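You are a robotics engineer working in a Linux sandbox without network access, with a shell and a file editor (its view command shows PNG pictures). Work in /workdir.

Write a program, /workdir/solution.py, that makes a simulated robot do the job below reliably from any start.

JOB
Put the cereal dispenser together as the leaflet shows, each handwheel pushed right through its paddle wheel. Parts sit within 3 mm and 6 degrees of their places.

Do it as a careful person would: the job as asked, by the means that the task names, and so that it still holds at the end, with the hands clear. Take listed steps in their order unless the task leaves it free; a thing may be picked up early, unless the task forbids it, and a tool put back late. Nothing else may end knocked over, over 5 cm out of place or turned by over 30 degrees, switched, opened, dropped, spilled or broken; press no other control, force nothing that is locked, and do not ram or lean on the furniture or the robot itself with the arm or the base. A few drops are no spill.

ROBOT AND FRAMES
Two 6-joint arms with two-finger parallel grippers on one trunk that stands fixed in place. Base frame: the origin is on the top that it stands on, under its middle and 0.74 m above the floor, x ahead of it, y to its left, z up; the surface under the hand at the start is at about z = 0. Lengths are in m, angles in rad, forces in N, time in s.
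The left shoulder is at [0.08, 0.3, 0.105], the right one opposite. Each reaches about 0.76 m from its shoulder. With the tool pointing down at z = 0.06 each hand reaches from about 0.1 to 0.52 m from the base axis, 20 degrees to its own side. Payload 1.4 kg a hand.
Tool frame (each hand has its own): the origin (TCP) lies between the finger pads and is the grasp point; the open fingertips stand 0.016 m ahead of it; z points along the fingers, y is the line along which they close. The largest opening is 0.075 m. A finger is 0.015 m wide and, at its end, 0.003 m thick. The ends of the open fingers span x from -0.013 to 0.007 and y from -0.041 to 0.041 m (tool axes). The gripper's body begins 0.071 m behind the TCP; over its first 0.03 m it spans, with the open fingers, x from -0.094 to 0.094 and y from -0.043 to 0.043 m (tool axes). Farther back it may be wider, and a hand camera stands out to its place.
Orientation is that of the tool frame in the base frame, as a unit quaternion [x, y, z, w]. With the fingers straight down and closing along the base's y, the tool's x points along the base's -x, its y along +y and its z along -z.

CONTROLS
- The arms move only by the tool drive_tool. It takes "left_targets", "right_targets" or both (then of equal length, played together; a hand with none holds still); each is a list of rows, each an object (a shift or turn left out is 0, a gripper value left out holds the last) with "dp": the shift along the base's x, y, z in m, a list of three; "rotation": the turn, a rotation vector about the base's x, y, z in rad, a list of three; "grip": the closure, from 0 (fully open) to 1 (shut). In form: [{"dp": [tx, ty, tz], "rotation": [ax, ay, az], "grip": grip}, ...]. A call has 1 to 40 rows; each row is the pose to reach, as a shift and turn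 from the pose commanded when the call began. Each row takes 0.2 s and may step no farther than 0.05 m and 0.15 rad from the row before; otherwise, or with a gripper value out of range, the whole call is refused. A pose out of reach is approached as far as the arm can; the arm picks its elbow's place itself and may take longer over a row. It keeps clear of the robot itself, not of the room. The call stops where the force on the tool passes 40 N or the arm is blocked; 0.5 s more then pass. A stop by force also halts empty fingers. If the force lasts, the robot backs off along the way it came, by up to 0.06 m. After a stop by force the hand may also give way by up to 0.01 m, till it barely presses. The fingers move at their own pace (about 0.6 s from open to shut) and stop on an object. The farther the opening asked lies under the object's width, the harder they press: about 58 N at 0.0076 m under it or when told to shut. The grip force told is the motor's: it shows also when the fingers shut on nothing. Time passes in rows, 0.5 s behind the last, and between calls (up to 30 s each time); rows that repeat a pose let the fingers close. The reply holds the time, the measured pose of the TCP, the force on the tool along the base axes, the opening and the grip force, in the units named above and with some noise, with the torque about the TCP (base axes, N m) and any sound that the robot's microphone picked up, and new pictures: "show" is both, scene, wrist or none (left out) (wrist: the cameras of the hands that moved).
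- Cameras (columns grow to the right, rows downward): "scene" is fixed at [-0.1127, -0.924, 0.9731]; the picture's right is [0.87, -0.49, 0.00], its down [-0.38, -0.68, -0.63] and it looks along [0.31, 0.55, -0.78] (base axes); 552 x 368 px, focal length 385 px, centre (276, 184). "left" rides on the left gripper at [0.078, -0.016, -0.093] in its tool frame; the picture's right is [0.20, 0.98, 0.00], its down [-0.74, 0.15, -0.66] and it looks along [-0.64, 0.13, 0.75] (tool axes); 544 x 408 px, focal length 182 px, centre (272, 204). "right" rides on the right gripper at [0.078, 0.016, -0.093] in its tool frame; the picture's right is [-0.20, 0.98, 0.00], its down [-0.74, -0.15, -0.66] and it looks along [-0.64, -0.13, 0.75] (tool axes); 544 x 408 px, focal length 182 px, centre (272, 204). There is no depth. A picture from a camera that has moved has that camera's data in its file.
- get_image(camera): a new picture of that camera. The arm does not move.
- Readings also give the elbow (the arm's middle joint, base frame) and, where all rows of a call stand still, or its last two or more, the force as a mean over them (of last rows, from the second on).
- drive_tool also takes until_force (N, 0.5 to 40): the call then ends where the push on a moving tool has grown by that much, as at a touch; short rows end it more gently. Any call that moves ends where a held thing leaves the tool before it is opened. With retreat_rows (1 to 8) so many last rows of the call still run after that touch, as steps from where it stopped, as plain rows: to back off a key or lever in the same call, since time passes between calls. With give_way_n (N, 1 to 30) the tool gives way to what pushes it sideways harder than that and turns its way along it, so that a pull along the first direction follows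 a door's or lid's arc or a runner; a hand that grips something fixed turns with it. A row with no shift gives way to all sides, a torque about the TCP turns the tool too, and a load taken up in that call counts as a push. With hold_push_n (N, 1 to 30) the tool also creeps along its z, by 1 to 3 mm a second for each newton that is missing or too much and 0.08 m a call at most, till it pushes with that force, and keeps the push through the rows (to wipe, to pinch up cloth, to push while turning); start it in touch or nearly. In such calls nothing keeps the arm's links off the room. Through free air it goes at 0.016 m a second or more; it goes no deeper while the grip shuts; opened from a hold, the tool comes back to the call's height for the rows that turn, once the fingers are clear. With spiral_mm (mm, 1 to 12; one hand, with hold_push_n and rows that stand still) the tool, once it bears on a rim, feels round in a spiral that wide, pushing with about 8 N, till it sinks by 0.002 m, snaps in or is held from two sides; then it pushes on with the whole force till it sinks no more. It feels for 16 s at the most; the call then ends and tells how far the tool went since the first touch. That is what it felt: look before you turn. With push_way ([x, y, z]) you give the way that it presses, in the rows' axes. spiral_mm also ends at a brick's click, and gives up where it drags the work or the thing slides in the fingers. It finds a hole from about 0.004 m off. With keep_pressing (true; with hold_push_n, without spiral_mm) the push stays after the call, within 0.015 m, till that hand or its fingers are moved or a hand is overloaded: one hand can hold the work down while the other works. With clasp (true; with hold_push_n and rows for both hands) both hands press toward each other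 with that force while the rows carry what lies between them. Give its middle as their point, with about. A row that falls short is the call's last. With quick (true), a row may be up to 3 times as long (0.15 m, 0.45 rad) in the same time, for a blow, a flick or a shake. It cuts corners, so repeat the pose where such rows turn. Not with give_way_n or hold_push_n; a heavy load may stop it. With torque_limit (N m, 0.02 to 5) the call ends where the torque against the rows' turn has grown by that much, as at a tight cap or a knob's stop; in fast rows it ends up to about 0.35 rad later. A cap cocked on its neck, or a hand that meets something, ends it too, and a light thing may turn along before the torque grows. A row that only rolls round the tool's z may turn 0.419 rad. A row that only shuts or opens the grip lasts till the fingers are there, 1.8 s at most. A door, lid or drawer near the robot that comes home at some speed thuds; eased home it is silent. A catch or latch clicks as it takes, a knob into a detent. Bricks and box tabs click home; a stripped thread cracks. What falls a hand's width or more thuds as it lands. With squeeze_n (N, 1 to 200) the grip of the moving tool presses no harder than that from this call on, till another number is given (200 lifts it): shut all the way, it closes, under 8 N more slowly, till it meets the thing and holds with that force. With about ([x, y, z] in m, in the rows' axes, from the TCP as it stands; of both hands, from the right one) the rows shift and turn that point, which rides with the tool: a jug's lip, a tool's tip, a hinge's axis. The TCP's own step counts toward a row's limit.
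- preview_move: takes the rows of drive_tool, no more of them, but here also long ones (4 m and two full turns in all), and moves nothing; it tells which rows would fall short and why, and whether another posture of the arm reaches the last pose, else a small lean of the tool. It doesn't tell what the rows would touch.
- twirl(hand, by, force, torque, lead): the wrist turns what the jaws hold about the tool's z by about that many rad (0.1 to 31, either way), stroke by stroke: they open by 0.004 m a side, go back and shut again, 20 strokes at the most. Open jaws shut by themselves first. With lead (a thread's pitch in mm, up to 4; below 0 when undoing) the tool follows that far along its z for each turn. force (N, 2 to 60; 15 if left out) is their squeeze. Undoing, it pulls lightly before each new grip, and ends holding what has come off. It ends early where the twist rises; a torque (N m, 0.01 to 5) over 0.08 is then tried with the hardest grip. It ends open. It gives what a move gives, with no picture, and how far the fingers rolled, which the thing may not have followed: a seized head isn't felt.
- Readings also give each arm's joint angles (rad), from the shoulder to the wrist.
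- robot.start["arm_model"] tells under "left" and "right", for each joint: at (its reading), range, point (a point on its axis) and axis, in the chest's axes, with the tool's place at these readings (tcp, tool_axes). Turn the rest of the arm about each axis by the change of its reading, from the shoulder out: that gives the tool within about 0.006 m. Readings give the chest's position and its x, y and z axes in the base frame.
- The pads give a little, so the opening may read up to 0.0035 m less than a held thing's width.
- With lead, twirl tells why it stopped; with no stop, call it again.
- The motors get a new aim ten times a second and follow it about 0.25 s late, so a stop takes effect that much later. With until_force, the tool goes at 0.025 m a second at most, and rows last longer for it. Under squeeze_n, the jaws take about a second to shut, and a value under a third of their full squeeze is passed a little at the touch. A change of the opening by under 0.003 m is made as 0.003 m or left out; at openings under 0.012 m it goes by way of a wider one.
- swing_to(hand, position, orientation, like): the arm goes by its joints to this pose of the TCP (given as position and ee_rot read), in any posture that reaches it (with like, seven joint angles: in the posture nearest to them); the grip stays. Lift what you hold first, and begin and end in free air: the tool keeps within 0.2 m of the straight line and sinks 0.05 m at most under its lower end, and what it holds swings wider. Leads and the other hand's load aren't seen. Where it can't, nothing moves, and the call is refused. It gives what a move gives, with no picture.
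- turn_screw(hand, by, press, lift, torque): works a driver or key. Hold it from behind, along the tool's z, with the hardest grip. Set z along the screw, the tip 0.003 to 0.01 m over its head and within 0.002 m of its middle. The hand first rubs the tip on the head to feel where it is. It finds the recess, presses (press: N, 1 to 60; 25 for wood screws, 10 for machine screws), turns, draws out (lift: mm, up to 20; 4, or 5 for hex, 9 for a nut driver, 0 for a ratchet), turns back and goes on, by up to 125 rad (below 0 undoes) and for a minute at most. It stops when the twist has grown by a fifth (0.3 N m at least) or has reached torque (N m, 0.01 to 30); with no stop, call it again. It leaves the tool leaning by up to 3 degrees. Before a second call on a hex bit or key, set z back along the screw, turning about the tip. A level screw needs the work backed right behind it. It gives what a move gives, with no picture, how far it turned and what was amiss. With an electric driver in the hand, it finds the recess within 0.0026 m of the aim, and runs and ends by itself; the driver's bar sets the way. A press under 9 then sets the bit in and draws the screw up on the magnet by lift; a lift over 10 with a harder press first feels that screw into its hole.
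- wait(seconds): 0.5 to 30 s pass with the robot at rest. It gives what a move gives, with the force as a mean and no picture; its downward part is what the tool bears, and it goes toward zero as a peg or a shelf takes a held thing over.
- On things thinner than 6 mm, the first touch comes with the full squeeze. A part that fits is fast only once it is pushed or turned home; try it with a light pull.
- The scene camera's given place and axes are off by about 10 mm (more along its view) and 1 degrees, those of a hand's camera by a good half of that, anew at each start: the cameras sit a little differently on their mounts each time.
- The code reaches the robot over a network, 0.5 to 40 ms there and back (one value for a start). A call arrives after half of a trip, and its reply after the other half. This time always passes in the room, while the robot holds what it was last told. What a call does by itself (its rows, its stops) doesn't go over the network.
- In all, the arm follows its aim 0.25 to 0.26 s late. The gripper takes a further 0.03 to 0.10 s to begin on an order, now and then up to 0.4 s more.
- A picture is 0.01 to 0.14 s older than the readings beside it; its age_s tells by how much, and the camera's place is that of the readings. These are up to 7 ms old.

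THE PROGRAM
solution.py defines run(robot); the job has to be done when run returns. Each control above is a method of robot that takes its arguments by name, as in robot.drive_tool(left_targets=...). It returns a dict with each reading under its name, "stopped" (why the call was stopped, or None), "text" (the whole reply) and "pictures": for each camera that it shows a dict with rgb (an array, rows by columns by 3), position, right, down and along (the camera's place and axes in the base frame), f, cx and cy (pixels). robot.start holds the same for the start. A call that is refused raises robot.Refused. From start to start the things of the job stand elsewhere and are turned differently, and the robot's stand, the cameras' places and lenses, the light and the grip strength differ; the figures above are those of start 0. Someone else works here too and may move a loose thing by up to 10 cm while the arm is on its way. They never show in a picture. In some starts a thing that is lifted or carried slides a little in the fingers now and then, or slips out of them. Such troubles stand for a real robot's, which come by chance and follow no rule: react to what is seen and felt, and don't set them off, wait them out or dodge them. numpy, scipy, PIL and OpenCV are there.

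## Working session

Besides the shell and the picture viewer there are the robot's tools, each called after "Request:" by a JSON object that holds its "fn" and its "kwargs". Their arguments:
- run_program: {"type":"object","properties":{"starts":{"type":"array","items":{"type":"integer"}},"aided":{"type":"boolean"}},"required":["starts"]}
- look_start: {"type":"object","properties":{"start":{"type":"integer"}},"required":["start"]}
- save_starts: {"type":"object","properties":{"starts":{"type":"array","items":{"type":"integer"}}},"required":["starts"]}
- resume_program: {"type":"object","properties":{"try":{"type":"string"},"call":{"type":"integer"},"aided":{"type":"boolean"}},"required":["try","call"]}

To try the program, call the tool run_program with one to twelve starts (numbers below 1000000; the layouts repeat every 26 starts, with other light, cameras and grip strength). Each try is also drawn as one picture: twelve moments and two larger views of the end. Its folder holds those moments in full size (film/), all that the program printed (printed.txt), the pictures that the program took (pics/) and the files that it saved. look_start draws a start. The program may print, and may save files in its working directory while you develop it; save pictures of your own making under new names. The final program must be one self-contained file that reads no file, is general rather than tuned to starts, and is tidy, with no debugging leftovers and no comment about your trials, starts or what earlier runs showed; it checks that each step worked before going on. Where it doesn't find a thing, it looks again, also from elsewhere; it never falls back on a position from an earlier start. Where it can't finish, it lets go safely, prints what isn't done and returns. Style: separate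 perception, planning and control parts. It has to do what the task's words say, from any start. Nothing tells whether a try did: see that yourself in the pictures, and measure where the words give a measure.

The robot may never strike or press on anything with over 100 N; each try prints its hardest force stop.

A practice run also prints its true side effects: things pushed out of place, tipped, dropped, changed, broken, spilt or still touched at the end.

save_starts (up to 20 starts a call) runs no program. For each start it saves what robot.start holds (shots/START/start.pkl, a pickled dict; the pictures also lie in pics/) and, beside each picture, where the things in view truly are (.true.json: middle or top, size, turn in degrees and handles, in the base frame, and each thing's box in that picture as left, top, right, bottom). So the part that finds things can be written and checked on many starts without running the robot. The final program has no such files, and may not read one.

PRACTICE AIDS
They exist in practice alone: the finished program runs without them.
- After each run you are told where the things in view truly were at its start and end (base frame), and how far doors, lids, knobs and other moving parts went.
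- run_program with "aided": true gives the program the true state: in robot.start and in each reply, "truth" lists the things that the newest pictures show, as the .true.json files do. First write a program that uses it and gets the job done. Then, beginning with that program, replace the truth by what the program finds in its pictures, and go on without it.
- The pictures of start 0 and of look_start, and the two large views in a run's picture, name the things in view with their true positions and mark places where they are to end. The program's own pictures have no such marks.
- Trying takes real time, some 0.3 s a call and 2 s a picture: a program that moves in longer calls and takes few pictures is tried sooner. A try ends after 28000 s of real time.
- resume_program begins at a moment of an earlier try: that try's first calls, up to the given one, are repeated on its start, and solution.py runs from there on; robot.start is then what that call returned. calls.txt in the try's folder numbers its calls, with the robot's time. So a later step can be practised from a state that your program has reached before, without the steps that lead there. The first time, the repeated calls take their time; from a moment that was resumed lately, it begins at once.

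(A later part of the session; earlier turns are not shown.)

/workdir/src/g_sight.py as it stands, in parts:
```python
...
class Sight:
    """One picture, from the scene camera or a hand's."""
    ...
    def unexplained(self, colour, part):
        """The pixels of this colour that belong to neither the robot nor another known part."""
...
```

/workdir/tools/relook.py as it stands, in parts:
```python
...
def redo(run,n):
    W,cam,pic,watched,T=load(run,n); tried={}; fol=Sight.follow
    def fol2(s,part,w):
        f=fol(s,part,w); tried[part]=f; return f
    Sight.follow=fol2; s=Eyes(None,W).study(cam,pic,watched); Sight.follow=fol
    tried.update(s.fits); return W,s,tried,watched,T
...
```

```bash
cd /workdir; wc -l src/*; grep -n "def centre" -A45 src/n_handle.py
```

```text
   128 src/a_math.py
    99 src/b_shape.py
   103 src/c_arm.py
   240 src/d_parts.py
   296 src/e_fit.py
   286 src/f_world.py
   316 src/g_sight.py
   184 src/j_room.py
   535 src/k_plan.py
   170 src/m_control.py
   308 src/n_handle.py
   232 src/p_job.py
  2897 total
226:    def centre(self, part, seat):
227-        """Draws the parts under a seated one back to the middle of their play, from where the handwheels pushed them."""
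228-        if seat.shallow and not seat.railed:
229-            middle = shifted(seat.pose_at(-1 * MM), -seat.off_centre())
230-            self.arm.glide([middle @ at(y=-1.0) @ inverse(part.local)], tail=6, free=False)
231-
232-    def set_down(self, part, place):
233-        tool = lambda shift: shifted(place.pose, shift) @ inverse(part.local)
234-        self.go(tool(place.way), settle=True)
235-        self.watch_held(part)
236-        for beyond in (1.5 * MM, 7 * MM):
237-            self.arm.glide([tool(-beyond * UP)], step=3 * MM, tail=4, free=False)
238-            if (part.pose() - place.pose)[2, 3] < 6 * MM:
239-                return
240-        self.withdraw(place.way)
241-        raise Trouble(f"the {part.name} does not come down on the table")
242-
243-    def slide(self, part, place):
244-        """Draws a heavy part over the table."""
245-        start = part.kind.level(part.pose())
246-        count = int(max(apart(start, place.pose), part.kind.radius * angle_between(start, place.pose)) / 0.01) + 1
247-        self.arm.haul([blend(start, place.pose, k / count) @ inverse(start) @ self.tool.pose() for k in range(1, count + 1)])
248-        part.loosen(spread((3, 1, 3), (2, 6, 2)))
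249-        self.watch_held(part)
250-
251-    def let_go(self, part, seat):
252-        self.arm.relax()
253-        self.arm.grip(part.grasp.release())
254-        if seat:
255-            part.sit(seat.support.part, seat.local, seat.play)
256-        else:
257-            part.lay(part.kind.level(part.pose()), 5, 4)
258-
259-    def push_home(self, seat, holding, beyond):
260-        """Pushes with the fingers on a handwheel's knob, leaning as in that tool pose and aiming that far beyond its seat."""
261-        touch = touching(self.name, seat, holding)
262-        clear, pushed = (shifted(touch, gap * seat.direction()) for gap in (RUN_UP + max(seat.misfit(0.0)[1], 0), -beyond))
263-        self.arm.glide([clear], tail=4)
264-        self.arm.grip(PUSH_OPENING)
265-        self.arm.glide([pushed], step=2.5 * MM, tail=5, free=False)
266-        self.arm.glide([clear], tail=2, free=False)
267-        seat.part.sit(seat.support.part, seat.local, seat.play)
268-
269-    def push_again(self, seat, touch):
270-        """Comes back to a seated handwheel and pushes it while it stands out; lightly at first, to keep its chute centred."""
271-        relative = inverse(seat.pose()) @ touch
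```

```bash
cd /workdir; cat src/g_sight.py
```

```text
# ======================================================================================
# Perception: following and finding the parts in a picture
# ======================================================================================

FIT_FLOOR, FINGER_FLOOR = spread(0.2, 0.12), spread(0.5, 1.0)
STRAYS = {"held": [spread((3, 0.4, 3), (0.7, 5, 0.7)), spread((7, 1, 7), (2.5, 14, 2.5))],
          "lying": [spread((3, 3, 0.3), (0.3, 0.3, 3)), spread((10, 10, 0.3), (0.3, 0.3, 10))],
          "seated": [spread(2, 3), spread(6, 8)]}
ENOUGH_SUPPORT = {"haze": 0.3, "steel": 0.33}
PROP = 0.012


def convincing(fit, strictness=1.0):
    enough = ENOUGH_SUPPORT.get(fit.shape.colour, 0.33) * strictness
    return fit.size >= 14 and fit.support >= enough and not fit.unproven.any()


class Sight:
    """One picture, from the scene camera or a hand's."""

    def __init__(self, world, name, picture):
        self.world, self.name, self.view, self.camera = world, name, View(picture, world.casts[name]), world.cameras[name]
        self.tool = world.tools.get(name)
        self.fits = {}

    def seen(self, pose):
        return inverse(self.camera.pose()) @ pose

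    def calibrate_mount(self):
        """Learns from the fingers' outline how the camera sits on its gripper; it is least sure along its view."""
        believed, fingers = self.camera.local, finger_shape(self.name, self.tool.opening)
        held = [Screen(part.kind.shape, self.seen(part.pose())) for part in self.world.known() if part.parent is self.tool]
        deviation = np.sqrt(np.diag(self.world.belief.covariance)[self.camera.slots][2])
        tries = []
        for depth in (0, -1.8, 1.8) if deviation > 3 * MM else (0,):
            self.camera.local = believed @ frame(depth * deviation * UP)
            twists = self.tool.twists() - adjoint(self.camera.local) @ self.camera.twists()
            doubt = self.world.belief.doubt(twists, FINGER_FLOOR)
            tries.append((Fit(self.view, fingers, inverse(self.camera.local), doubt, held), self.camera.local, twists))
        fit, local, twists = max(tries, key=lambda entry: entry[0].evidence)
        self.camera.local = local if convincing(fit, 1.3) else believed
        if convincing(fit, 1.3):
            self.world.belief.learn(twists, fit, FINGER_FLOOR)
        return fit

    def mask_robot(self, cell=4):
        view, balls = self.view, []
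        for hand, tool in self.world.tools.items():
            centres, radii = arm_balls(hand, tool.joints(), tool.opening)
            balls += list(np.c_[centres, radii + 9 * MM][-len(LINK_RADII) if hand == self.name else 0:])
            balls += [np.r_[arm_chain(hand, tool.joints())[0][1], 0.075], np.r_[arm_root(hand) - 0.06 * UP, 0.055]]
        centres, radii = carry(self.seen(at()), np.array(balls)[:, :3]), np.array(balls)[:, 3]
        rays = unit(view.rays(np.mgrid[0:view.size[0]:cell, 0:view.size[1]:cell].T + cell / 2)).astype(np.float32)
        along = rays @ centres.T.astype(np.float32)
        touched = (along > 0) & (along ** 2 > norm(centres) ** 2 - radii ** 2) & (norm(centres) > 1.05 * radii)
        depths = np.where(touched, along * rays[..., 2:], 9.0).min(-1).astype(np.float32)
        depths = cv2.resize(depths, view.size, interpolation=cv2.INTER_NEAREST)
        if self.tool:
            gripper = np.zeros(depths.shape, np.uint8)
            view.paint(gripper, carry(inverse(self.camera.local), finger_shape(self.name, self.tool.opening).triangles), 1)
            depths[cv2.dilate(gripper, np.ones((3, 3), np.uint8)) > 0] = 0
        view.cover_with(depths)

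    def in_view(self, part):
        """Roughly how many pixels across the part looks, or 0 if it is out of the picture."""
        middle = carry(self.seen(part.pose()), part.kind.middle)
        slack = np.arcsin(min(part.kind.radius / norm(middle), 1))
        inside = np.all(np.arctan2(np.abs(middle[:2]), middle[2]) < np.arctan(self.view.size / 2 / self.view.f) + slack)
        return 2 * self.view.f * slack * inside

    def screens(self, part):
        mine = carry(self.seen(part.pose()), part.kind.middle)
        found = []
        for other in self.world.known():
            pose = self.seen(other.pose())
            middle = carry(pose, other.kind.middle)
            gap = norm(unit(middle) - unit(mine)) - other.kind.radius / norm(middle) - part.kind.radius / norm(mine)
            if other is not part and gap < 0.1 and not (part.kind.shape.clear and other.kind is part.kind and other.parent is None):
                found.append(Screen(other.kind.shape, pose))
        return found

    def errors(self, part):
        """The twist of a part against the camera for each of the belief's errors."""
        return part.twists() - adjoint(inverse(self.seen(part.pose()))) @ self.camera.twists()

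    def fit(self, part, stray=np.zeros(6), aligned=False):
        doubt = self.world.belief.doubt(self.errors(part), FIT_FLOOR) + part.looseness(stray)
        fit = Fit(self.view, part.kind.shape, self.seen(part.pose()), doubt, self.screens(part), aligned)
        fit.unproven &= not part.seated()
        return fit

    def learn(self, part, fit):
        self.world.belief.learn(self.errors(part), fit, FIT_FLOOR)
        self.fits[part] = fit
        part.credit += fit.evidence
        if self.tool:
            part.misses, part.sightings = 0, part.sightings + 1
        if part.name == "chute" and not part.seated():
            self.check_holes(part)

    def check_holes(self, chute):
        """A chute looks alike from all four sides but for the holes in two walls, which break their even shading."""
        pose = self.seen(chute.pose())
        screens = [Screen(chute.kind.shape, pose)] + self.screens(chute)
        x, z = np.mgrid[-14:15:2, -10:11:2].reshape(2, -1)
        core, smooth = np.hypot(x, z) < 5, np.c_[x ** 0, x, z, x * x, x * z, z * z]
        for k, turn in enumerate(turns(rot_z, 4)):
            for face, rough, weight in ((29.1, 0.06, 1.0), (25.8, 0.13, 0.4)):
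                spots = carry(pose @ turn, np.c_[x, np.full(len(x), face), HOLE_Z + z] * MM)
                shown, pixels = self.view.shows(spots), self.view.pixels(spots)
                for screen in screens:
                    shown[shown] = ~screen.hides(spots[shown])
                sharpness = np.linalg.svd(np.linalg.lstsq(smooth[:, :3], pixels, rcond=None)[0][1:])[1][1]
                if shown[core].all() and shown.mean() > 0.7 and sharpness > 0.22:
                    shades = self.view.sample(self.view.logs, pixels)
                    uneven = norm(shades - smooth @ np.linalg.lstsq(smooth[shown], shades[shown], rcond=None)[0])[core]
                    vote = 2 * ramp(np.log(np.sqrt(np.mean(uneven ** 2)) / rough + 1e-6), -0.6, 0.6) - 1
                    chute.holes_seen += (-1) ** k * vote * weight * min(sharpness / 0.6, 1)
        if chute.holes_seen < 0:
            chute.turn_axes(ACROSS)
            chute.holes_seen *= -1

    def strays(self, part, fit):
        """Ways in which a part may have moved: its pose against its parent, the doubt of that, and how unlikely it is."""
        here, (near, far) = part.local, STRAYS["held" if part.held() else "seated" if part.parent else "lying"]
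        found = [(here, near, 1), (here, far, 2)] + [(part.home, 0.4 * near, 1)] * part.seated()
        if part.fallen and part.parent is None:
            footing = part.kind.level(here) @ inverse(part.kind.nearest_lie(here))
            found += [(footing @ lie, 2 * far, 2) for lie in part.kind.lies if (footing @ lie)[2, :3] @ here[2, :3] < 0.7]
            found += [(pose, 2 * far, 1) for pose in part.kind.end_for_end(here)]
        if part.held():
            down = unit(-part.parent.pose()[2, :3] * [1, 0, 1])
            found += [(shifted(here, down * slide * MM), 0.4 * near, 1) for slide in (4, 8)]
        if part.held() and not convincing(fit):
            found += [(turned(rot_y(angle * DEG)) @ here, far, 3) for angle in (-50, -25, 25, 50)]
        if fit.support > 0.2 and (part.held() or not part.kind.shape.clear):
            slides = [here @ frame(axis * slide * MM) for axis in np.eye(3)[fit.unproven] for slide in range(-96, 97, 12)]
            fixed = 1 if part.held() else 2
            found += [(pose, near, 2) for pose in slides if abs(pose[fixed, 3] - here[fixed, 3]) < 0.3 * apart(pose, here)]
        return found

    def track_stray(self, part, fit):
        """Takes the part to have moved if that suits the picture clearly better, along the unproven axes if there are any."""
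        merit = (lambda tried: tried.proofs[fit.unproven].min()) if fit.unproven.any() else lambda tried: tried.evidence
        here = part.local
        best, least = (here, np.zeros(6)), max(merit(fit), 0)
        for part.local, stray, unlikely in self.strays(part, fit):
            if part.parent is None and apart(part.local, here) > 0.02 and not self.world.has_room(part):
                continue
            moved = self.fit(part, stray)
            same_size = min(fit.size / max(moved.size, 1), 1) if convincing(fit, 1.15) else 1
            weighed = (same_size * merit(moved) - 1 - 2 * unlikely) / (1 + 0.12 * unlikely)
            if convincing(moved, 1.15) and moved.size > (80 if part.kind.shape.clear else 30) and weighed > least:
                best, least = (part.local, stray), weighed
        part.local = best[0]
        part.loosen(best[1])
        return self.fit(part) if best[1].any() else fit

    def follow(self, part, watched):
        """Corrects the belief by where the part shows. A watched one, or a loose one that fits badly, may have moved."""
        fit = self.fit(part)
        plain, poor = fit.size > 40 and fit.contour.share_seen > 0.45, not convincing(fit, 1.15)
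        if part.seated():
            doubted = watched and (part.suspect or not self.world.bears(part)) and (poor or not part.kind.shape.clear)
        else:
            doubted = watched or plain and poor
        if doubted:
            fit = self.track_stray(part, fit)
        if self.tool:
            part.belied = fit.size > 40 and not convincing(fit, 0.88 if part.kind.shape.clear else 0.7)
        bound_there = part.seated() and fit.size > 150 if part.kind.shape.clear else part.held()
        if convincing(fit, 0.88 if bound_there else 1.0):
            self.learn(part, fit)
        elif plain:
            part.misses += 1
            part.credit -= 0.2 * fit.size
        return fit

    def unexplained(self, colour, part):
        """The pixels of this colour that belong to neither the robot nor another known part."""
        taken = (self.view.cover < 0.25).astype(np.uint8)
        for other in self.world.known():
            if other is not part and other in self.fits and (other.kind is part.kind or not other.kind.shape.clear):
                self.view.paint(taken, carry(self.seen(other.pose()), other.kind.shape.triangles), 1)
        taken = cv2.dilate(taken, np.ones((5, 5), np.uint8))
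        return (self.view.colours[colour] > 0.5) & (taken == 0) & (self.view.cover > 8)

    def on_table(self, pixels, height):
        pose = self.camera.pose()
        rays = self.view.rays(pixels) @ pose[:3, :3].T
        return pose[:3, 3] + rays * ((height - pose[2, 3]) / np.minimum(rays[..., 2:], -1e-3))

    def seeds(self, part, colour, height):
        """Places at that height over the table where a patch of the colour shows."""
        mask = self.unexplained(colour, part)
        spots = self.on_table(np.c_[columns, rows], height)[:, :2]
        mask[rows, columns] = open_table(spots)
        scale = lambda spot: self.view.f / carry(self.seen(at()), spot)[..., 2].clip(0.05)
        if colour == "haze":
            grid = np.mgrid[0.08:0.57:0.045, -0.8:0.35:0.045, height:1:9].reshape(3, -1).T
            grid = grid[self.view.shows(carry(self.seen(at()), grid)) & (scale(grid) > 270) & open_table(grid[:, :2])]
            pixels = self.view.pixels(carry(self.seen(at()), grid))
            if not len(grid):
                return []
            filled = self.view.sample(cv2.blur(mask.astype(np.float32), (21, 21)), pixels)
            return [grid[k] for k in np.argsort(-filled)[:24] if filled[k] > 0.25]
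        _, _, stats, centres = cv2.connectedComponentsWithStats(mask.astype(np.uint8))
        spots = self.on_table(centres[1:], height)
        areas = stats[1:, cv2.CC_STAT_AREA] / scale(spots) ** 2
        fitting = (areas > 1e-4) & (areas < 6 * part.kind.radius ** 2) & (stats[1:, cv2.CC_STAT_AREA] > 15)
        return [spots[k] for k in np.argsort(-areas) if fitting[k]][:6]

    def guesses(self, part, lies):
        """Poses in which the part might lie by the patches of its colour, the likeliest first."""
        kind, ranked = part.kind, []
        step = np.clip(0.012 / kind.radius, 6 * DEG, 20 * DEG)
        for lie in lies:
            for colour, mark in kind.marks:
                mark = carry(lie, mark)
                for seed in self.seeds(part, colour, mark[2]):
                    distance = carry(self.seen(at()), seed)[2]
                    shifts = shift_grid(np.clip(self.view.f * min(0.5 * kind.radius, 0.03) / distance, 5, 40), 9)
                    best = (0.0, None)
                    for yaw in kind.headings(lie, step):
                        pose = frame(seed - rot_z(yaw) @ mark, rot_z(yaw)) @ lie
                        contour = Contour(self.view, kind.shape, self.seen(pose), [], 50)
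                        if contour.share_seen > 0.3 and len(contour.points) > 10:
                            scores = contour.likeness(shifts) / np.sqrt(contour.length.sum())
                            if scores.max() > best[0]:
                                pixel = self.view.pixels(carry(self.seen(at()), seed)) + shifts[scores.argmax()]
                                best = (scores.max(), shifted(pose, self.on_table(pixel, mark[2]) - seed))
                    if best[1] is not None:
                        ranked.append(best)
        return [pose for _, pose in sorted(ranked, key=lambda guess: -guess[0])]

    def propped(self, part, guess):
        """Poses that look like a resting one, but in which the part leans on something or lies on top of it."""
        middle = carry(guess, part.kind.middle)
        ray = self.camera.pose()[:3, 3] - middle
        found = [shifted(guess, ray * 2.5 * PROP / ray[2])]
        for way in (way for way in np.r_[guess[:3, :3].T, -guess[:3, :3].T] if abs(way[2]) < 0.1):
            slope = min(PROP / np.max((carry(guess, part.kind.skin) - middle) @ way), 0.5)
            found.append(frame(middle + ray * PROP / ray[2], rot_exp(slope * np.cross(way, UP))) @ frame(-middle) @ guess)
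        return found

    def rate(self, part, guess, propped):
        """Fits a part near a guess. Tells the fit's merit, which is nil if the part cannot be there."""
        part.lay(guess, 8, 6, propped)
        mistaken = not self.tool and any(kind is part.kind and apart(pose, guess) < 0.04 for kind, pose in self.world.bare_spots)
        if mistaken or not (propped or self.world.has_room(part)):
            return 0.0, None
        fit = self.fit(part, aligned=not propped)
        likely = convincing(fit, 1.2) and fit.contour.share_seen > 0.3 and open_table((self.camera.pose() @ fit.pose)[:2, 3])
        return likely * (0.8 * fit.evidence - 35 if propped else max(fit.evidence, 1e-3)), fit

    def find(self, part):
        """Looks all over the picture for a part that is not where it was believed to be. A fallen one may lie in any way."""
        lies = part.kind.lies if part.fallen else part.kind.lies[:1]
        before = (part.parent, part.local, part.known, part.misses, self.world.belief.covariance.copy())
        guesses = [(guess, False) for guess in self.guesses(part, lies)[:2 + len(lies)]]
        if part.fallen and self.tool:
            turned_round = [(pose, False) for guess, _ in guesses for pose in part.kind.end_for_end(guess)]
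            guesses += turned_round + [(pose, True) for guess, _ in guesses for pose in self.propped(part, guess)]
        rated = [(*self.rate(part, *guess), *guess) for guess in guesses]
        merit, fit, guess, propped = max(rated, key=lambda entry: entry[0], default=(0, None, None, None))
        part.parent, part.local, part.known, part.misses, self.world.belief.covariance = before
        if merit > 0:
            part.lay(guess, 100, 30, propped)
            part.sightings = part.credit = part.holes_seen = 0
            self.learn(part, fit)
        return merit > 0


class Eyes:
    """Takes pictures and keeps the belief about the parts up to date."""

    def __init__(self, robot, world):
        self.robot, self.world, self.views = robot, world, {}

    def would_show(self, hand, tool, parts):
        """How much of each of these parts' edges a hand's camera would see from a tool pose."""
        mount = self.world.cameras[hand].local
        poses = {part: inverse(mount) @ (part.local if part.parent is self.world.tools[hand] else inverse(tool) @ part.pose())
                 for part in self.world.known() if part.parent or part in parts}
        screens = {part: Screen(part.kind.shape, pose) for part, pose in poses.items()}
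        return np.array([Contour(self.views[hand], part.kind.shape, poses[part],
                                 [screens[other] for other in screens if other is not part], 40).length.sum() for part in parts])

    def look(self, camera, watched=()):
        return self.study(camera, self.robot.get_image(camera=camera)["pictures"][camera], watched)

    def study(self, camera, picture, watched=()):
        sight = Sight(self.world, camera, picture)
        if sight.tool:
            sight.calibrate_mount()
        sight.mask_robot()
        self.views[camera] = sight.view
        faint = lambda part: part.kind.shape.colour in ENOUGH_SUPPORT
        for part in sorted(self.world.known(), key=lambda part: (part in watched, faint(part), -sight.in_view(part))):
            if sight.in_view(part) > 15 and (sight.tool or not part.kind.shape.clear):
                sight.follow(part, part in watched)
        absent = set()
        for part in sorted(self.world.parts, key=lambda part: (faint(part), not part.known)):
            if any(other.parent is part for other in sight.fits):
                part.misses = 0
            astray = part.known and part.misses and part.parent is None and part not in sight.fits
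            if (astray or not part.known) and (sight.tool or not part.kind.shape.clear):
                if part.kind in absent or not sight.find(part):
                    absent.add(part.kind)
                    if part.known and part.misses > 1 and sight.tool:
                        self.world.forget(part)
        self.world.drop_phantoms()
        return sight
```

```bash
cd /workdir; sed -n 95,232p src/n_handle.py; grep -n "leads" -B3 -A3 src/k_plan.py
```

```text
        grasp = nudged(nominal, offset(nominal, actual) * [1, 0, 1, 0, 1, 0])
        part.put(self.tool, inverse(grasp), spread((2, 0.7, 2), (1.5, 3, 1.5)))
        part.grasp, self.gripped = hold.grasp, self.tool.opening
        self.withdraw(hold.place.way)
        self.watch_held(part)

    def watch_held(self, part, others=()):
        """Sees how a part sits in the fingers now, and whether some others have moved. Tells what showed."""
        part.loosen(spread((0.5, 0.2, 0.5), (0.3, 0.6, 0.3)))
        sight = self.look([part, *others])
        if part.misses == 1:
            sight = self.look([part, *others])
        if self.is_empty():
            raise Change(f"the {part.name} has slipped out of the fingers")
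        return sight.fits

    def is_empty(self):
        return self.tool.opening < max(self.gripped - 5 * MM, 0.4 * self.gripped)

    def carry_near(self, part, place):
        """Carries a part toward its place, and makes sure from a safe distance that nothing has moved there."""
        supports = [(support, support.pose()) for support in place.supports]
        if self.go(shifted(place.pose, place.way) @ inverse(part.local), short=0.11):
            self.eyes.look("scene")
            self.watch_held(part, place.supports[-1:])
        if any(not support.known or apart(support.pose(), pose) > 0.015 for support, pose in supports):
            raise Change("the stand has moved")

    def vantage(self, part, seat):
        """A tool pose near the front of a seat from which its supports show past the held part, and whether they will."""
        front, body = seat.pose_at(norm(seat.way)) @ inverse(part.local), self.body()
        draws = np.random.default_rng(0).uniform(-1, 1, (2, 120, 3))
        tilts = Rotation.from_rotvec(draws[0] * np.linspace(-0.3, 0.55, 120).clip(0)[:, None]).as_matrix()
        poses = frame(front[:3, 3] + draws[1] * [0.065, 0.065, 0.02] + 0.035 * UP, tilts @ front[:3, :3])
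        q = joints_for(self.name, poses)
        poses = poses[(body.spare(q) > 0.1) & (body.clearance(q) > 0.02)]
        shown = np.array([self.eyes.would_show(self.name, pose, seat.place().supports).sum() for pose in poses])
        for k in np.argsort(1500 * apart(poses, front) + 200 * angle_between(poses, front) - 80 * np.sqrt(np.minimum(shown, 200) / 30)):
            if Route(body, *joints_for(self.name, np.array([poses[k], front]))).is_straight(0.01):
                return poses[k], shown[k] > 60
        return front, False

    def align(self, part, seat):
        """Brings a held part right in front of its seat, looking and correcting in turn, and asking less each time."""
        for slack in np.geomspace(1, 3.5, 14) * MM:
            ready = seat.depth + 0.02 * part.kind.radius + 2 * slack
            self.arm.glide([seat.pose_at(ready) @ inverse(part.local)])
            across, along = seat.misfit(ready)
            if across < slack and abs(along) < 2 * slack:
                self.watch_held(part)
                if part.misses > 1:
                    raise Trouble(f"it does not show how the {part.name} sits in the fingers")
                across, along = seat.misfit(ready)
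                if across < 1.2 * slack and abs(along) < 3 * slack:
                    return
        raise Trouble(f"the {part.name} does not come in line with its place")

    def feel(self, part, seat, aside, gap, feels, snug):
        """Moves a held part on till that gap is left, feeling round where it bears on a rim."""
        coming, feeling = np.outer(seat.leads, self.tool.pose()[:3, 2] * [1, 1, 0])
        target = lambda beyond, lead: shifted(seat.pose_at(gap or -beyond), (aside + lead) * (gap > 0))
        self.arm.glide([target(PRESS, coming) @ inverse(part.local)], step=2 * MM, tail=5, free=False)
        for inner, (outer, beyond) in zip([1 * MM, *feels[:, 0]], feels):
            if seat.misfit(gap)[1] < snug:
                break
            self.arm.sweep(seat.spiral(target(beyond, feeling), inner, outer) @ inverse(part.local))

    def press(self, part, seat, aside, gap, feels, snug, enough):
        """Feels a held part in till that gap is left. Tells if it got there."""
        self.feel(part, seat, aside, gap, feels, snug)
        self.watch_held(part)
        return seat.misfit(gap)[1] < enough

    def feed(self, part, seat, aside, gap):
        """Feels a shaft into its chute till that gap is left. Tells the gap that is left, and how far the chute has tipped."""
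        self.feel(part, seat, aside, gap, seat.feels, seat.snug)
        seat.support.part.tip(CHUTE_HEEL)
        self.watch_held(part)
        return seat.misfit(0.0)[1], seat.support.part.settle()

    def thread(self, part, seat):
        """Feeds a shaft in a little at a time, as a miss would push the chute over, and then most of the way home."""
        aside, gap = seat.next_aim(), seat.depth
        while gap > seat.depth - 8 * MM:
            before, (gap, tilt) = gap, self.feed(part, seat, aside, gap - 7 * MM)
            if gap > before - 1.6 * MM or tilt > 4 * DEG or seat.upset():
                return False
        return self.feed(part, seat, aside, 0.0)[0] < seat.slack and not seat.upset()

    def nest(self, part, seat):
        """Sets a part between low rails: its far corner first, well inside, then against the rails, the held wall last."""
        half, hand = np.abs(part.kind.skin).max(0)[:2] / MM, inverse(part.local)[:2, 3] / MM
        sides, held = np.where(hand < 0, 1, -1), np.abs(hand) > 0.8 * half
        corner = at(*sides * half)
        for outward, height, rise in ((-4 - held, 11, 8), (-4 - held, -1.5, 8), (4.5, -1, 8), (4, -1, 5 * held), (1 + 2.5 * held, -1, -4 * held)):
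            slopes = sides * rise / (2 * half)
            tipped = corner @ at(*sides * outward, height, rot_x(-slopes[1]) @ rot_y(slopes[0])) @ inverse(corner)
            self.arm.glide([seat.pose() @ tipped @ inverse(part.local)], step=2 * MM, tail=2, free=False)
        self.watch_held(part)
        across, along = seat.misfit(0.0)
        return along < seat.snug or (along < seat.slack and across < seat.snug)

    def engage(self, part, seat):
        """Takes a part from right in front of its seat into it."""
        if seat.railed or seat.sideways:
            return (self.nest if seat.railed else self.thread)(part, seat)
        aside, (past_rim, home) = seat.next_aim(), seat.stages()
        if not (self.press(part, seat, aside, *past_rim) and self.press(part, seat, aside, *home)):
            return False
        across, along = seat.misfit(0.0)
        return (along < seat.snug + 1 * MM and across < 4.5 * MM) or self.press(part, seat, aside, *home)

    def insert(self, part, seat):
        front, supports = lambda: seat.pose_at(norm(seat.way)) @ inverse(part.local), seat.place().supports
        vantage, in_sight = self.vantage(part, seat)
        self.go(vantage)
        if not any(seen.seated() or seen in supports for seen in self.watch_held(part, supports[-1:])) and in_sight:
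            seat.support.part.suspect = True
            raise Trouble(f"the place for the {part.name} does not show")
        self.go(front(), settle=True)
        for _ in range(len(SHAFT_AIMS) if seat.sideways else 4):
            self.align(part, seat)
            if seat.upset():
                break
            if self.engage(part, seat):
                return
            self.withdraw((seat.depth + 3 * MM - seat.misfit(0.0)[1]) * seat.direction())
        seat.support.part.suspect = seat.upset() or not self.world.bears(seat.support.part)
        self.arm.glide([front()], tail=3)
        raise Trouble(f"the {part.name} does not go in")

    def centre(self, part, seat):
        """Draws the parts under a seated one back to the middle of their play, from where the handwheels pushed them."""
        if seat.shallow and not seat.railed:
            middle = shifted(seat.pose_at(-1 * MM), -seat.off_centre())
            self.arm.glide([middle @ at(y=-1.0) @ inverse(part.local)], tail=6, free=False)

    def set_down(self, part, place):
86-    millimetres. As a part may perch on the rim of a shallow seat, it takes two views to tell that it sits right there.
87-    """
88-
89:    def __init__(self, part, support, local, way, depth, feels=GENTLY, snug=3.0, slack=4.0, leads=(0, 0)):
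90-        self.part, self.support, self.local = part, support, local
91:        self.way, self.depth, self.feels, self.leads = (np.array(size) * MM for size in (way, depth, feels, leads))
92-        self.snug, self.slack = snug * MM, slack * MM
93-        self.shallow, self.sideways, self.railed = depth < 10, way[1] != 0, not feels
94-        self.views, self.attempts, self.sound = 1 + (self.shallow and not self.railed), 0, False
```

```bash
cd /workdir; cat /tmp/w3.py; cat /tmp/w2.py; cat tools/rs; cat tools/devsol.py
```

```text
exec(open('/workdir/tools/relook.py').read().split("if __name__")[0])
r0=Sight.rate
def r1(s,part,guess,propped):
    m,f=r0(s,part,guess,propped)
    if part.name=='chute': print('  rate',(carry(guess,part.kind.middle)/MM).round(),guess[:3,2].round(1),propped,'%.1f'%m,'%.2f/%d'%(f.support,f.size) if f else None)
    return m,f
Sight.rate=r1
W,s,tried,watched,T=redo(sys.argv[1],sys.argv[2]); print([(t['centre'],t['tilt'],t['yaw']) for t in T if 'chute' in t['name']], watched)
sheet([draw(s.view,list(tried.values()),1.5,None)],1)
exec(open('/workdir/tools/relook.py').read().split("if __name__")[0])
run=sys.argv[1]; ims=[]
for n in sys.argv[2].split(','):
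    W,s,tried,watched,T=redo(run,n)
    for p in W.named('chute'):
        if p.fallen and p.known:
            t=min([t for t in T if 'chute' in t['name']],key=lambda t:norm(t['centre']-p.middle()))
            f=tried.get(p); print(n,s.name,'%.2f/%d'%(f.support,f.size) if f else '',p in s.fits,'z axis',p.pose()[:3,2].round(2),'err',((p.middle()-t['centre'])/MM).round(),t['tilt'],t['yaw'])
    ims.append(draw(s.view,list(tried.values()),1,None,text=n))
sheet(ims,3)
#!/bin/bash
# rs run call steps
cat > /workdir/solution.py <<E
exec(open('/workdir/tools/dev.py').read())
def run(robot): dev_run(robot,('$1',$2),$3)
E
exec(open('/workdir/tools/dev.py').read())
def run(robot): dev_run(robot)
```

```bash
cd /workdir; export OMP_NUM_THREADS=1 OPENBLAS_NUM_THREADS=1; ls -d */ | head -20; time python3 /tmp/w3.py 092_start397 170 2>&1 | tail -70
```

```text
old/
pics/
runs/
shots/
src/
start0/
tools/
view/
  rate [218. 163.  33.] [0. 0. 1.] False 0.0 None
  rate [226. 156.  29.] [-1.   0.3  0. ] False 0.0 None
  rate [231. 158.  29.] [-0.7  0.7  0. ] False 0.0 None
  rate [205. 163.  33.] [ 0. -0. -1.] False 0.0 None
  rate [11. 85. 33.] [0. 0. 1.] False 0.0 0.10/234
  rate [ 396. -355.   29.] [-1.   0.3  0. ] False 0.0 0.51/8
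  rate [226. 156.  29.] [ 1.  -0.3  0. ] False 0.0 None
  rate [211. 160.  29.] [ 1.  -0.3  0. ] False 0.0 None
  rate [231. 158.  29.] [ 0.7 -0.7  0. ] False 0.0 None
  rate [220. 169.  29.] [ 0.7 -0.7  0. ] False 0.0 None
  rate [ 396. -355.   29.] [ 1.  -0.3  0. ] False 0.0 0.31/14
  rate [ 382. -351.   29.] [ 1.  -0.3  0. ] False 0.0 0.31/11
  rate [197. 168.  63.] [0. 0. 1.] True -0.0 0.14/283
  rate [209. 165.  45.] [ 0.3 -0.2  0.9] True -0.0 0.12/243
  rate [209. 165.  45.] [0.2 0.3 0.9] True -0.0 0.11/253
  rate [209. 165.  45.] [-0.3  0.2  0.9] True -0.0 0.08/291
  rate [209. 165.  45.] [-0.2 -0.4  0.9] True -0.0 0.09/260
  rate [204. 162.  59.] [-1.   0.3  0. ] True -0.0 0.14/252
  rate [217. 159.  41.] [-1.   0.3  0. ] True -0.0 0.08/270
  rate [217. 159.  41.] [-0.9  0.3  0.4] True -0.0 0.12/245
  rate [217. 159.  41.] [-1.   0.3  0. ] True -0.0 0.14/229
  rate [217. 159.  41.] [-0.9  0.3 -0.4] True -0.0 0.12/188
  rate [209. 165.  59.] [-0.7  0.7  0. ] True -0.0 0.11/290
  rate [222. 161.  41.] [-0.7  0.7  0. ] True -0.0 0.13/245
  rate [222. 161.  41.] [-0.7  0.6  0.4] True -0.0 0.10/256
  rate [222. 161.  41.] [-0.7  0.7  0. ] True -0.0 0.08/251
  rate [222. 161.  41.] [-0.7  0.6 -0.4] True -0.0 0.10/219
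  rate [186. 169.  63.] [ 0. -0. -1.] True -0.0 0.10/206
  rate [198. 166.  45.] [ 0.2  0.4 -0.9] True -0.0 0.14/211
  rate [198. 166.  45.] [ 0.4 -0.2 -0.9] True -0.0 0.13/188
  rate [198. 166.  45.] [-0.2 -0.4 -0.9] True -0.0 0.11/224
  rate [198. 166.  45.] [-0.4  0.2 -0.9] True -0.0 0.16/196
  rate [ 18. 102.  63.] [0. 0. 1.] True -0.0 0.15/276
  rate [14. 92. 45.] [-0.4  0.   0.9] True -0.0 0.09/227
  rate [14. 92. 45.] [ 0.  -0.4  0.9] True -0.0 0.12/204
  rate [14. 92. 45.] [0.4 0.  0.9] True -0.0 0.12/219
  rate [14. 92. 45.] [0.  0.4 0.9] True -0.0 0.14/245
  rate [ 352. -281.   59.] [-1.   0.3  0. ] True -0.0 0.39/24
  rate [ 378. -326.   41.] [-1.   0.3  0. ] True -0.0 0.34/11
  rate [ 378. -326.   41.] [-0.9  0.3  0.4] True -0.0 0.31/14
  rate [ 378. -326.   41.] [-1.   0.3  0. ] True -0.0 0.27/10
  rate [ 378. -326.   41.] [-0.9  0.3 -0.4] True -0.0 0.24/10
[([0.128, 0.067, 0.029], 90, -119.0), ([0.222, -0.387, 0.033], 0, -87.0)] []
real	0m2.252s
user	0m2.157s
sys	0m0.080s
```

View /workdir/view/a.png

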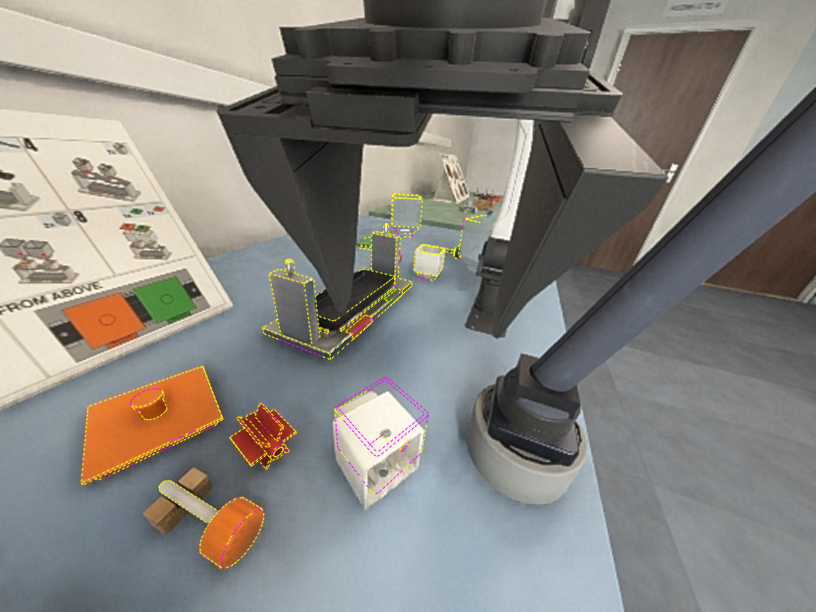

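```bash
cd /workdir; cat tools/relook.py; grep -n "class Kind" -A75 src/d_parts.py
```

```text
"""relook.py run n[,n..] [scale] [box] : redo looks offline and draw them"""
exec(open('/workdir/tools/dev.py').read())
def load(run,n):
    f=glob.glob(f'/workdir/runs/{run}/look_{n}_*.pkl')[-1] if str(n).isdigit() else f'/workdir/runs/{run}/look_{n}.pkl'
    r=loads(open(f,'rb').read())
    if r[2]['rgb'].ndim<3: r[2]['rgb']=cv2.imdecode(r[2]['rgb'],1)
    return r
def redo(run,n):
    W,cam,pic,watched,T=load(run,n); tried={}; fol=Sight.follow
    def fol2(s,part,w):
        f=fol(s,part,w); tried[part]=f; return f
    Sight.follow=fol2; s=Eyes(None,W).study(cam,pic,watched); Sight.follow=fol
    tried.update(s.fits); return W,s,tried,watched,T
if __name__=='__main__':
    run=min(glob.glob('/workdir/runs/%s*'%sys.argv[1]),key=len).split('/')[-1]; ims=[]
    sc=float(sys.argv[3]) if len(sys.argv)>3 else 1
    box=None if len(sys.argv)<5 else 'fit' if sys.argv[4]=='fit' else [int(v) for v in sys.argv[4].split(',')]
    for n in sys.argv[2].split(','):
        W,s,tried,watched,T=redo(run,n)
        print(n,' '.join('%s%s %.2f/%d'%('' if p in s.fits else '!',short(p),f.support,f.size) for p,f in tried.items() if f.size))
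        fs=[f for p,f in tried.items() if box!='fit' or p is watched[0]]
        ims.append(draw(s.view,fs if not os.environ.get('RAW') or box=='fit' else [],sc,box,text=n))
    sheet(ims,int(os.environ.get('COLS',min(len(ims),3 if sc!=1 else 2))))
36:class Kind:
37-    """What alike parts share.
38-
39-    Lies are the poses in which such a part rests on the table, the usual one first; marks are spots of a known colour.
40-    The fingers may come at it slanted sideways by one of the slants; it then tips up as they close. Rescues are
41-    further grasps for a part that has fallen over, and midways are poses to leave it in on its way back to its usual lie.
42-    """
43-
44-    def __init__(self, shape, symmetries, lies, grasps, marks=None, slants=(0,), rescues=(), midways=()):
45-        self.shape, self.symmetries, self.lies, self.grasps, self.rescues = shape, symmetries, lies, grasps, rescues
46-        self.slants, self.midways, self.skin = slants, midways, shape.skin()
47-        corners = shape.triangles.reshape(-1, 3)
48-        self.middle = (corners.min(0) + corners.max(0)) / 2
49-        self.radius = norm(corners - self.middle).max()
50-        self.marks = marks or [(shape.colour, self.middle)]
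51-
52-    def nearest_lie(self, pose):
53-        lies = np.concatenate([lie @ self.symmetries for lie in self.lies])
54-        return lies[np.argmax(lies[:, 2, :3] @ pose[2, :3])]
55-
56-    def level(self, pose):
57-        """The resting pose nearest to a pose."""
58-        lie = self.nearest_lie(pose)
59-        turn = pose[:3, :3] @ lie[:3, :3].T
60-        flat = rot_z(np.arctan2(turn[1, 0] - turn[0, 1], turn[0, 0] + turn[1, 1]))
61-        return frame(np.r_[pose[:2, 3], lie[2, 3]], flat @ lie[:3, :3])
62-
63-    def tipped(self, pose, degrees=45):
64-        return np.max(pose[..., 2, :3] @ (self.lies[0] @ self.symmetries)[:, 2, :3].T) < np.cos(degrees * DEG)
65-
66-    def end_for_end(self, pose):
67-        """Poses that a part on its side is easily mistaken for."""
68-        middle, axis = carry(pose, self.middle), pose[:3, :3] @ self.lies[0][2, :3]
69-        return [frame(middle + along * axis, rot_z(np.pi)) @ frame(-middle) @ pose for along in (0, 0.015) if abs(axis[2]) < 0.5]
70-
71-    def grasps_at(self, pose):
72-        return [*self.grasps, *self.rescues] if self.tipped(pose, 5) else self.grasps
73-
74-    def slants_at(self, pose):
75-        return np.array(range(-24, 25, 8) if self.tipped(pose, 5) else self.slants) * DEG
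76-
77-    def headings(self, lie, step):
78-        """The turns on the table that make a difference to a part that lies like this."""
79-        alike = np.sum((lie @ self.symmetries @ inverse(lie))[:, 2, 2] > 0.999)
80-        return np.arange(0, 2 * np.pi / alike - 1e-6, step)
81-
82-
83-ACROSS = turned(rot_z(np.pi / 2))
84-WINDOW_X, PIN_X, HOLE_Z, KNOB_RADIUS, KNOB_FACE = 60, 128, 51, 17, -42.3
85-CHUTE_HEEL = at(0, 29, 16)
86-
87-
88-def stand_kind():
89-    s = Shape("steel")
90-    s.block(139.7, 62.1, 3.7, 16, bevel=2.8)
91-    s.keep_clear(140, 62, 0, 20)
92-    for side in (-1, 1):
93-        s.block(8.6, 29, 16, 109.4, at(side * PIN_X), caps=(0, 1), unseen=(0,), bevel=0.8)
94-        s.loft([(circle(4.9, 12), 109.4), (circle(4.9, 12), 130)], at(side * PIN_X), caps=(0, 1), round_sides=True,
95-               unseen=(0,), bevel=2)
96-        s.block(89.4, 1.35, 16, 19.8, at(0, side * 43), caps=(0, 1))
97-        s.block(1.35, 29.4, 16, 19.8, at(side * 103), caps=(0, 1))
98-        s.block(27.9, 6.3, 5.1, 16.15, at(side * WINDOW_X, -56), colour="green" if side > 0 else "orange")
99-        s.keep_clear(8.5, 28.5, 18, 110, side * PIN_X)
100-        s.keep_clear(5, 5, 110, 130, side * PIN_X)
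101-    grasps = [g for side in (-1, 1) for turn in turns(rot_z, 2)
102-              for g in pinches(at(side * PIN_X, 0, 109.5) @ ACROSS @ turn, 35, 17.2, 45, range(-30, 51, 10))]
103-    marks = [("orange", np.array([-WINDOW_X, -56, 16]) * MM), ("green", np.array([WINDOW_X, -56, 16]) * MM)]
104-    return Kind(s, turns(rot_z, 1), [at()], grasps, marks)
105-
106-
107-def tray_kind():
108-    s = Shape("black")
109-    outer, inner = square(100, 39.9, 7.1), square(97.6, 37.5, 4.7)
110-    s.loft([(outer, 0), (outer, 20), (inner, 20), (inner, 2.5)], round_sides=True, soft=(0, 1, 2), unseen=(3,), bevel=(7.5, 1.1, 1.1, 0))
111-    s.keep_clear(100, 40, 0, 2.5)
```

```bash
cd /workdir; export OMP_NUM_THREADS=1 OPENBLAS_NUM_THREADS=1; cat > /tmp/w4.py <<'E'
exec(open('/workdir/tools/relook.py').read().split("if __name__")[0])
s0=Sight.seeds
done=[]
def s1(s,part,colour,height):
    r=s0(s,part,colour,height)
    if part.name=='chute' and not done:
        done.append(1)
        print(colour,height,np.round(r,3))
        m=s.unexplained(colour,part)
        cv2.imwrite('/workdir/view/a.png',np.concatenate([m*255,(s.view.colours[colour]*255).clip(0,255),(s.view.cover.clip(0,1)*255)],1).astype(np.uint8))
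    return r
Sight.seeds=s1
W,s,tried,watched,T=redo(sys.argv[1],sys.argv[2])
E
python3 /tmp/w4.py 092_start397 170; grep -n "def open_table" -A8 src/*.py
```

```text
white 0.033 [[-0.01  0.1   0.03]
 [ 0.54 -0.28  0.03]
 [-0.04 -0.1   0.03]
 [ 0.37 -0.36  0.03]
 [ 0.22  0.17  0.03]]
src/f_world.py:185:def open_table(spots, margin=0.0):
src/f_world.py-186-    """Whether places on the table are clear of the robot's trunk and, by the margin, of where the leaflet stands."""
src/f_world.py-187-    behind = (spots[..., 0] > LEAFLET_X - margin) & (spots[..., 1] > LEAFLET_Y)
src/f_world.py-188-    return np.all((spots > TABLE_LOW) & (spots < TABLE_HIGH), -1) & (norm(spots) > 0.07) & ~behind
src/f_world.py-189-
src/f_world.py-190-
src/f_world.py-191-def colour_cast(view):
src/f_world.py-192-    """How the light and the camera tint a picture, as logarithms of red, green and blue; the blue table tells that."""
src/f_world.py-193-    pixels, place = np.mgrid[0:view.size[0]:4, 0:view.size[1]:4].reshape(2, -1).T, view.told_pose[:3, 3]
```

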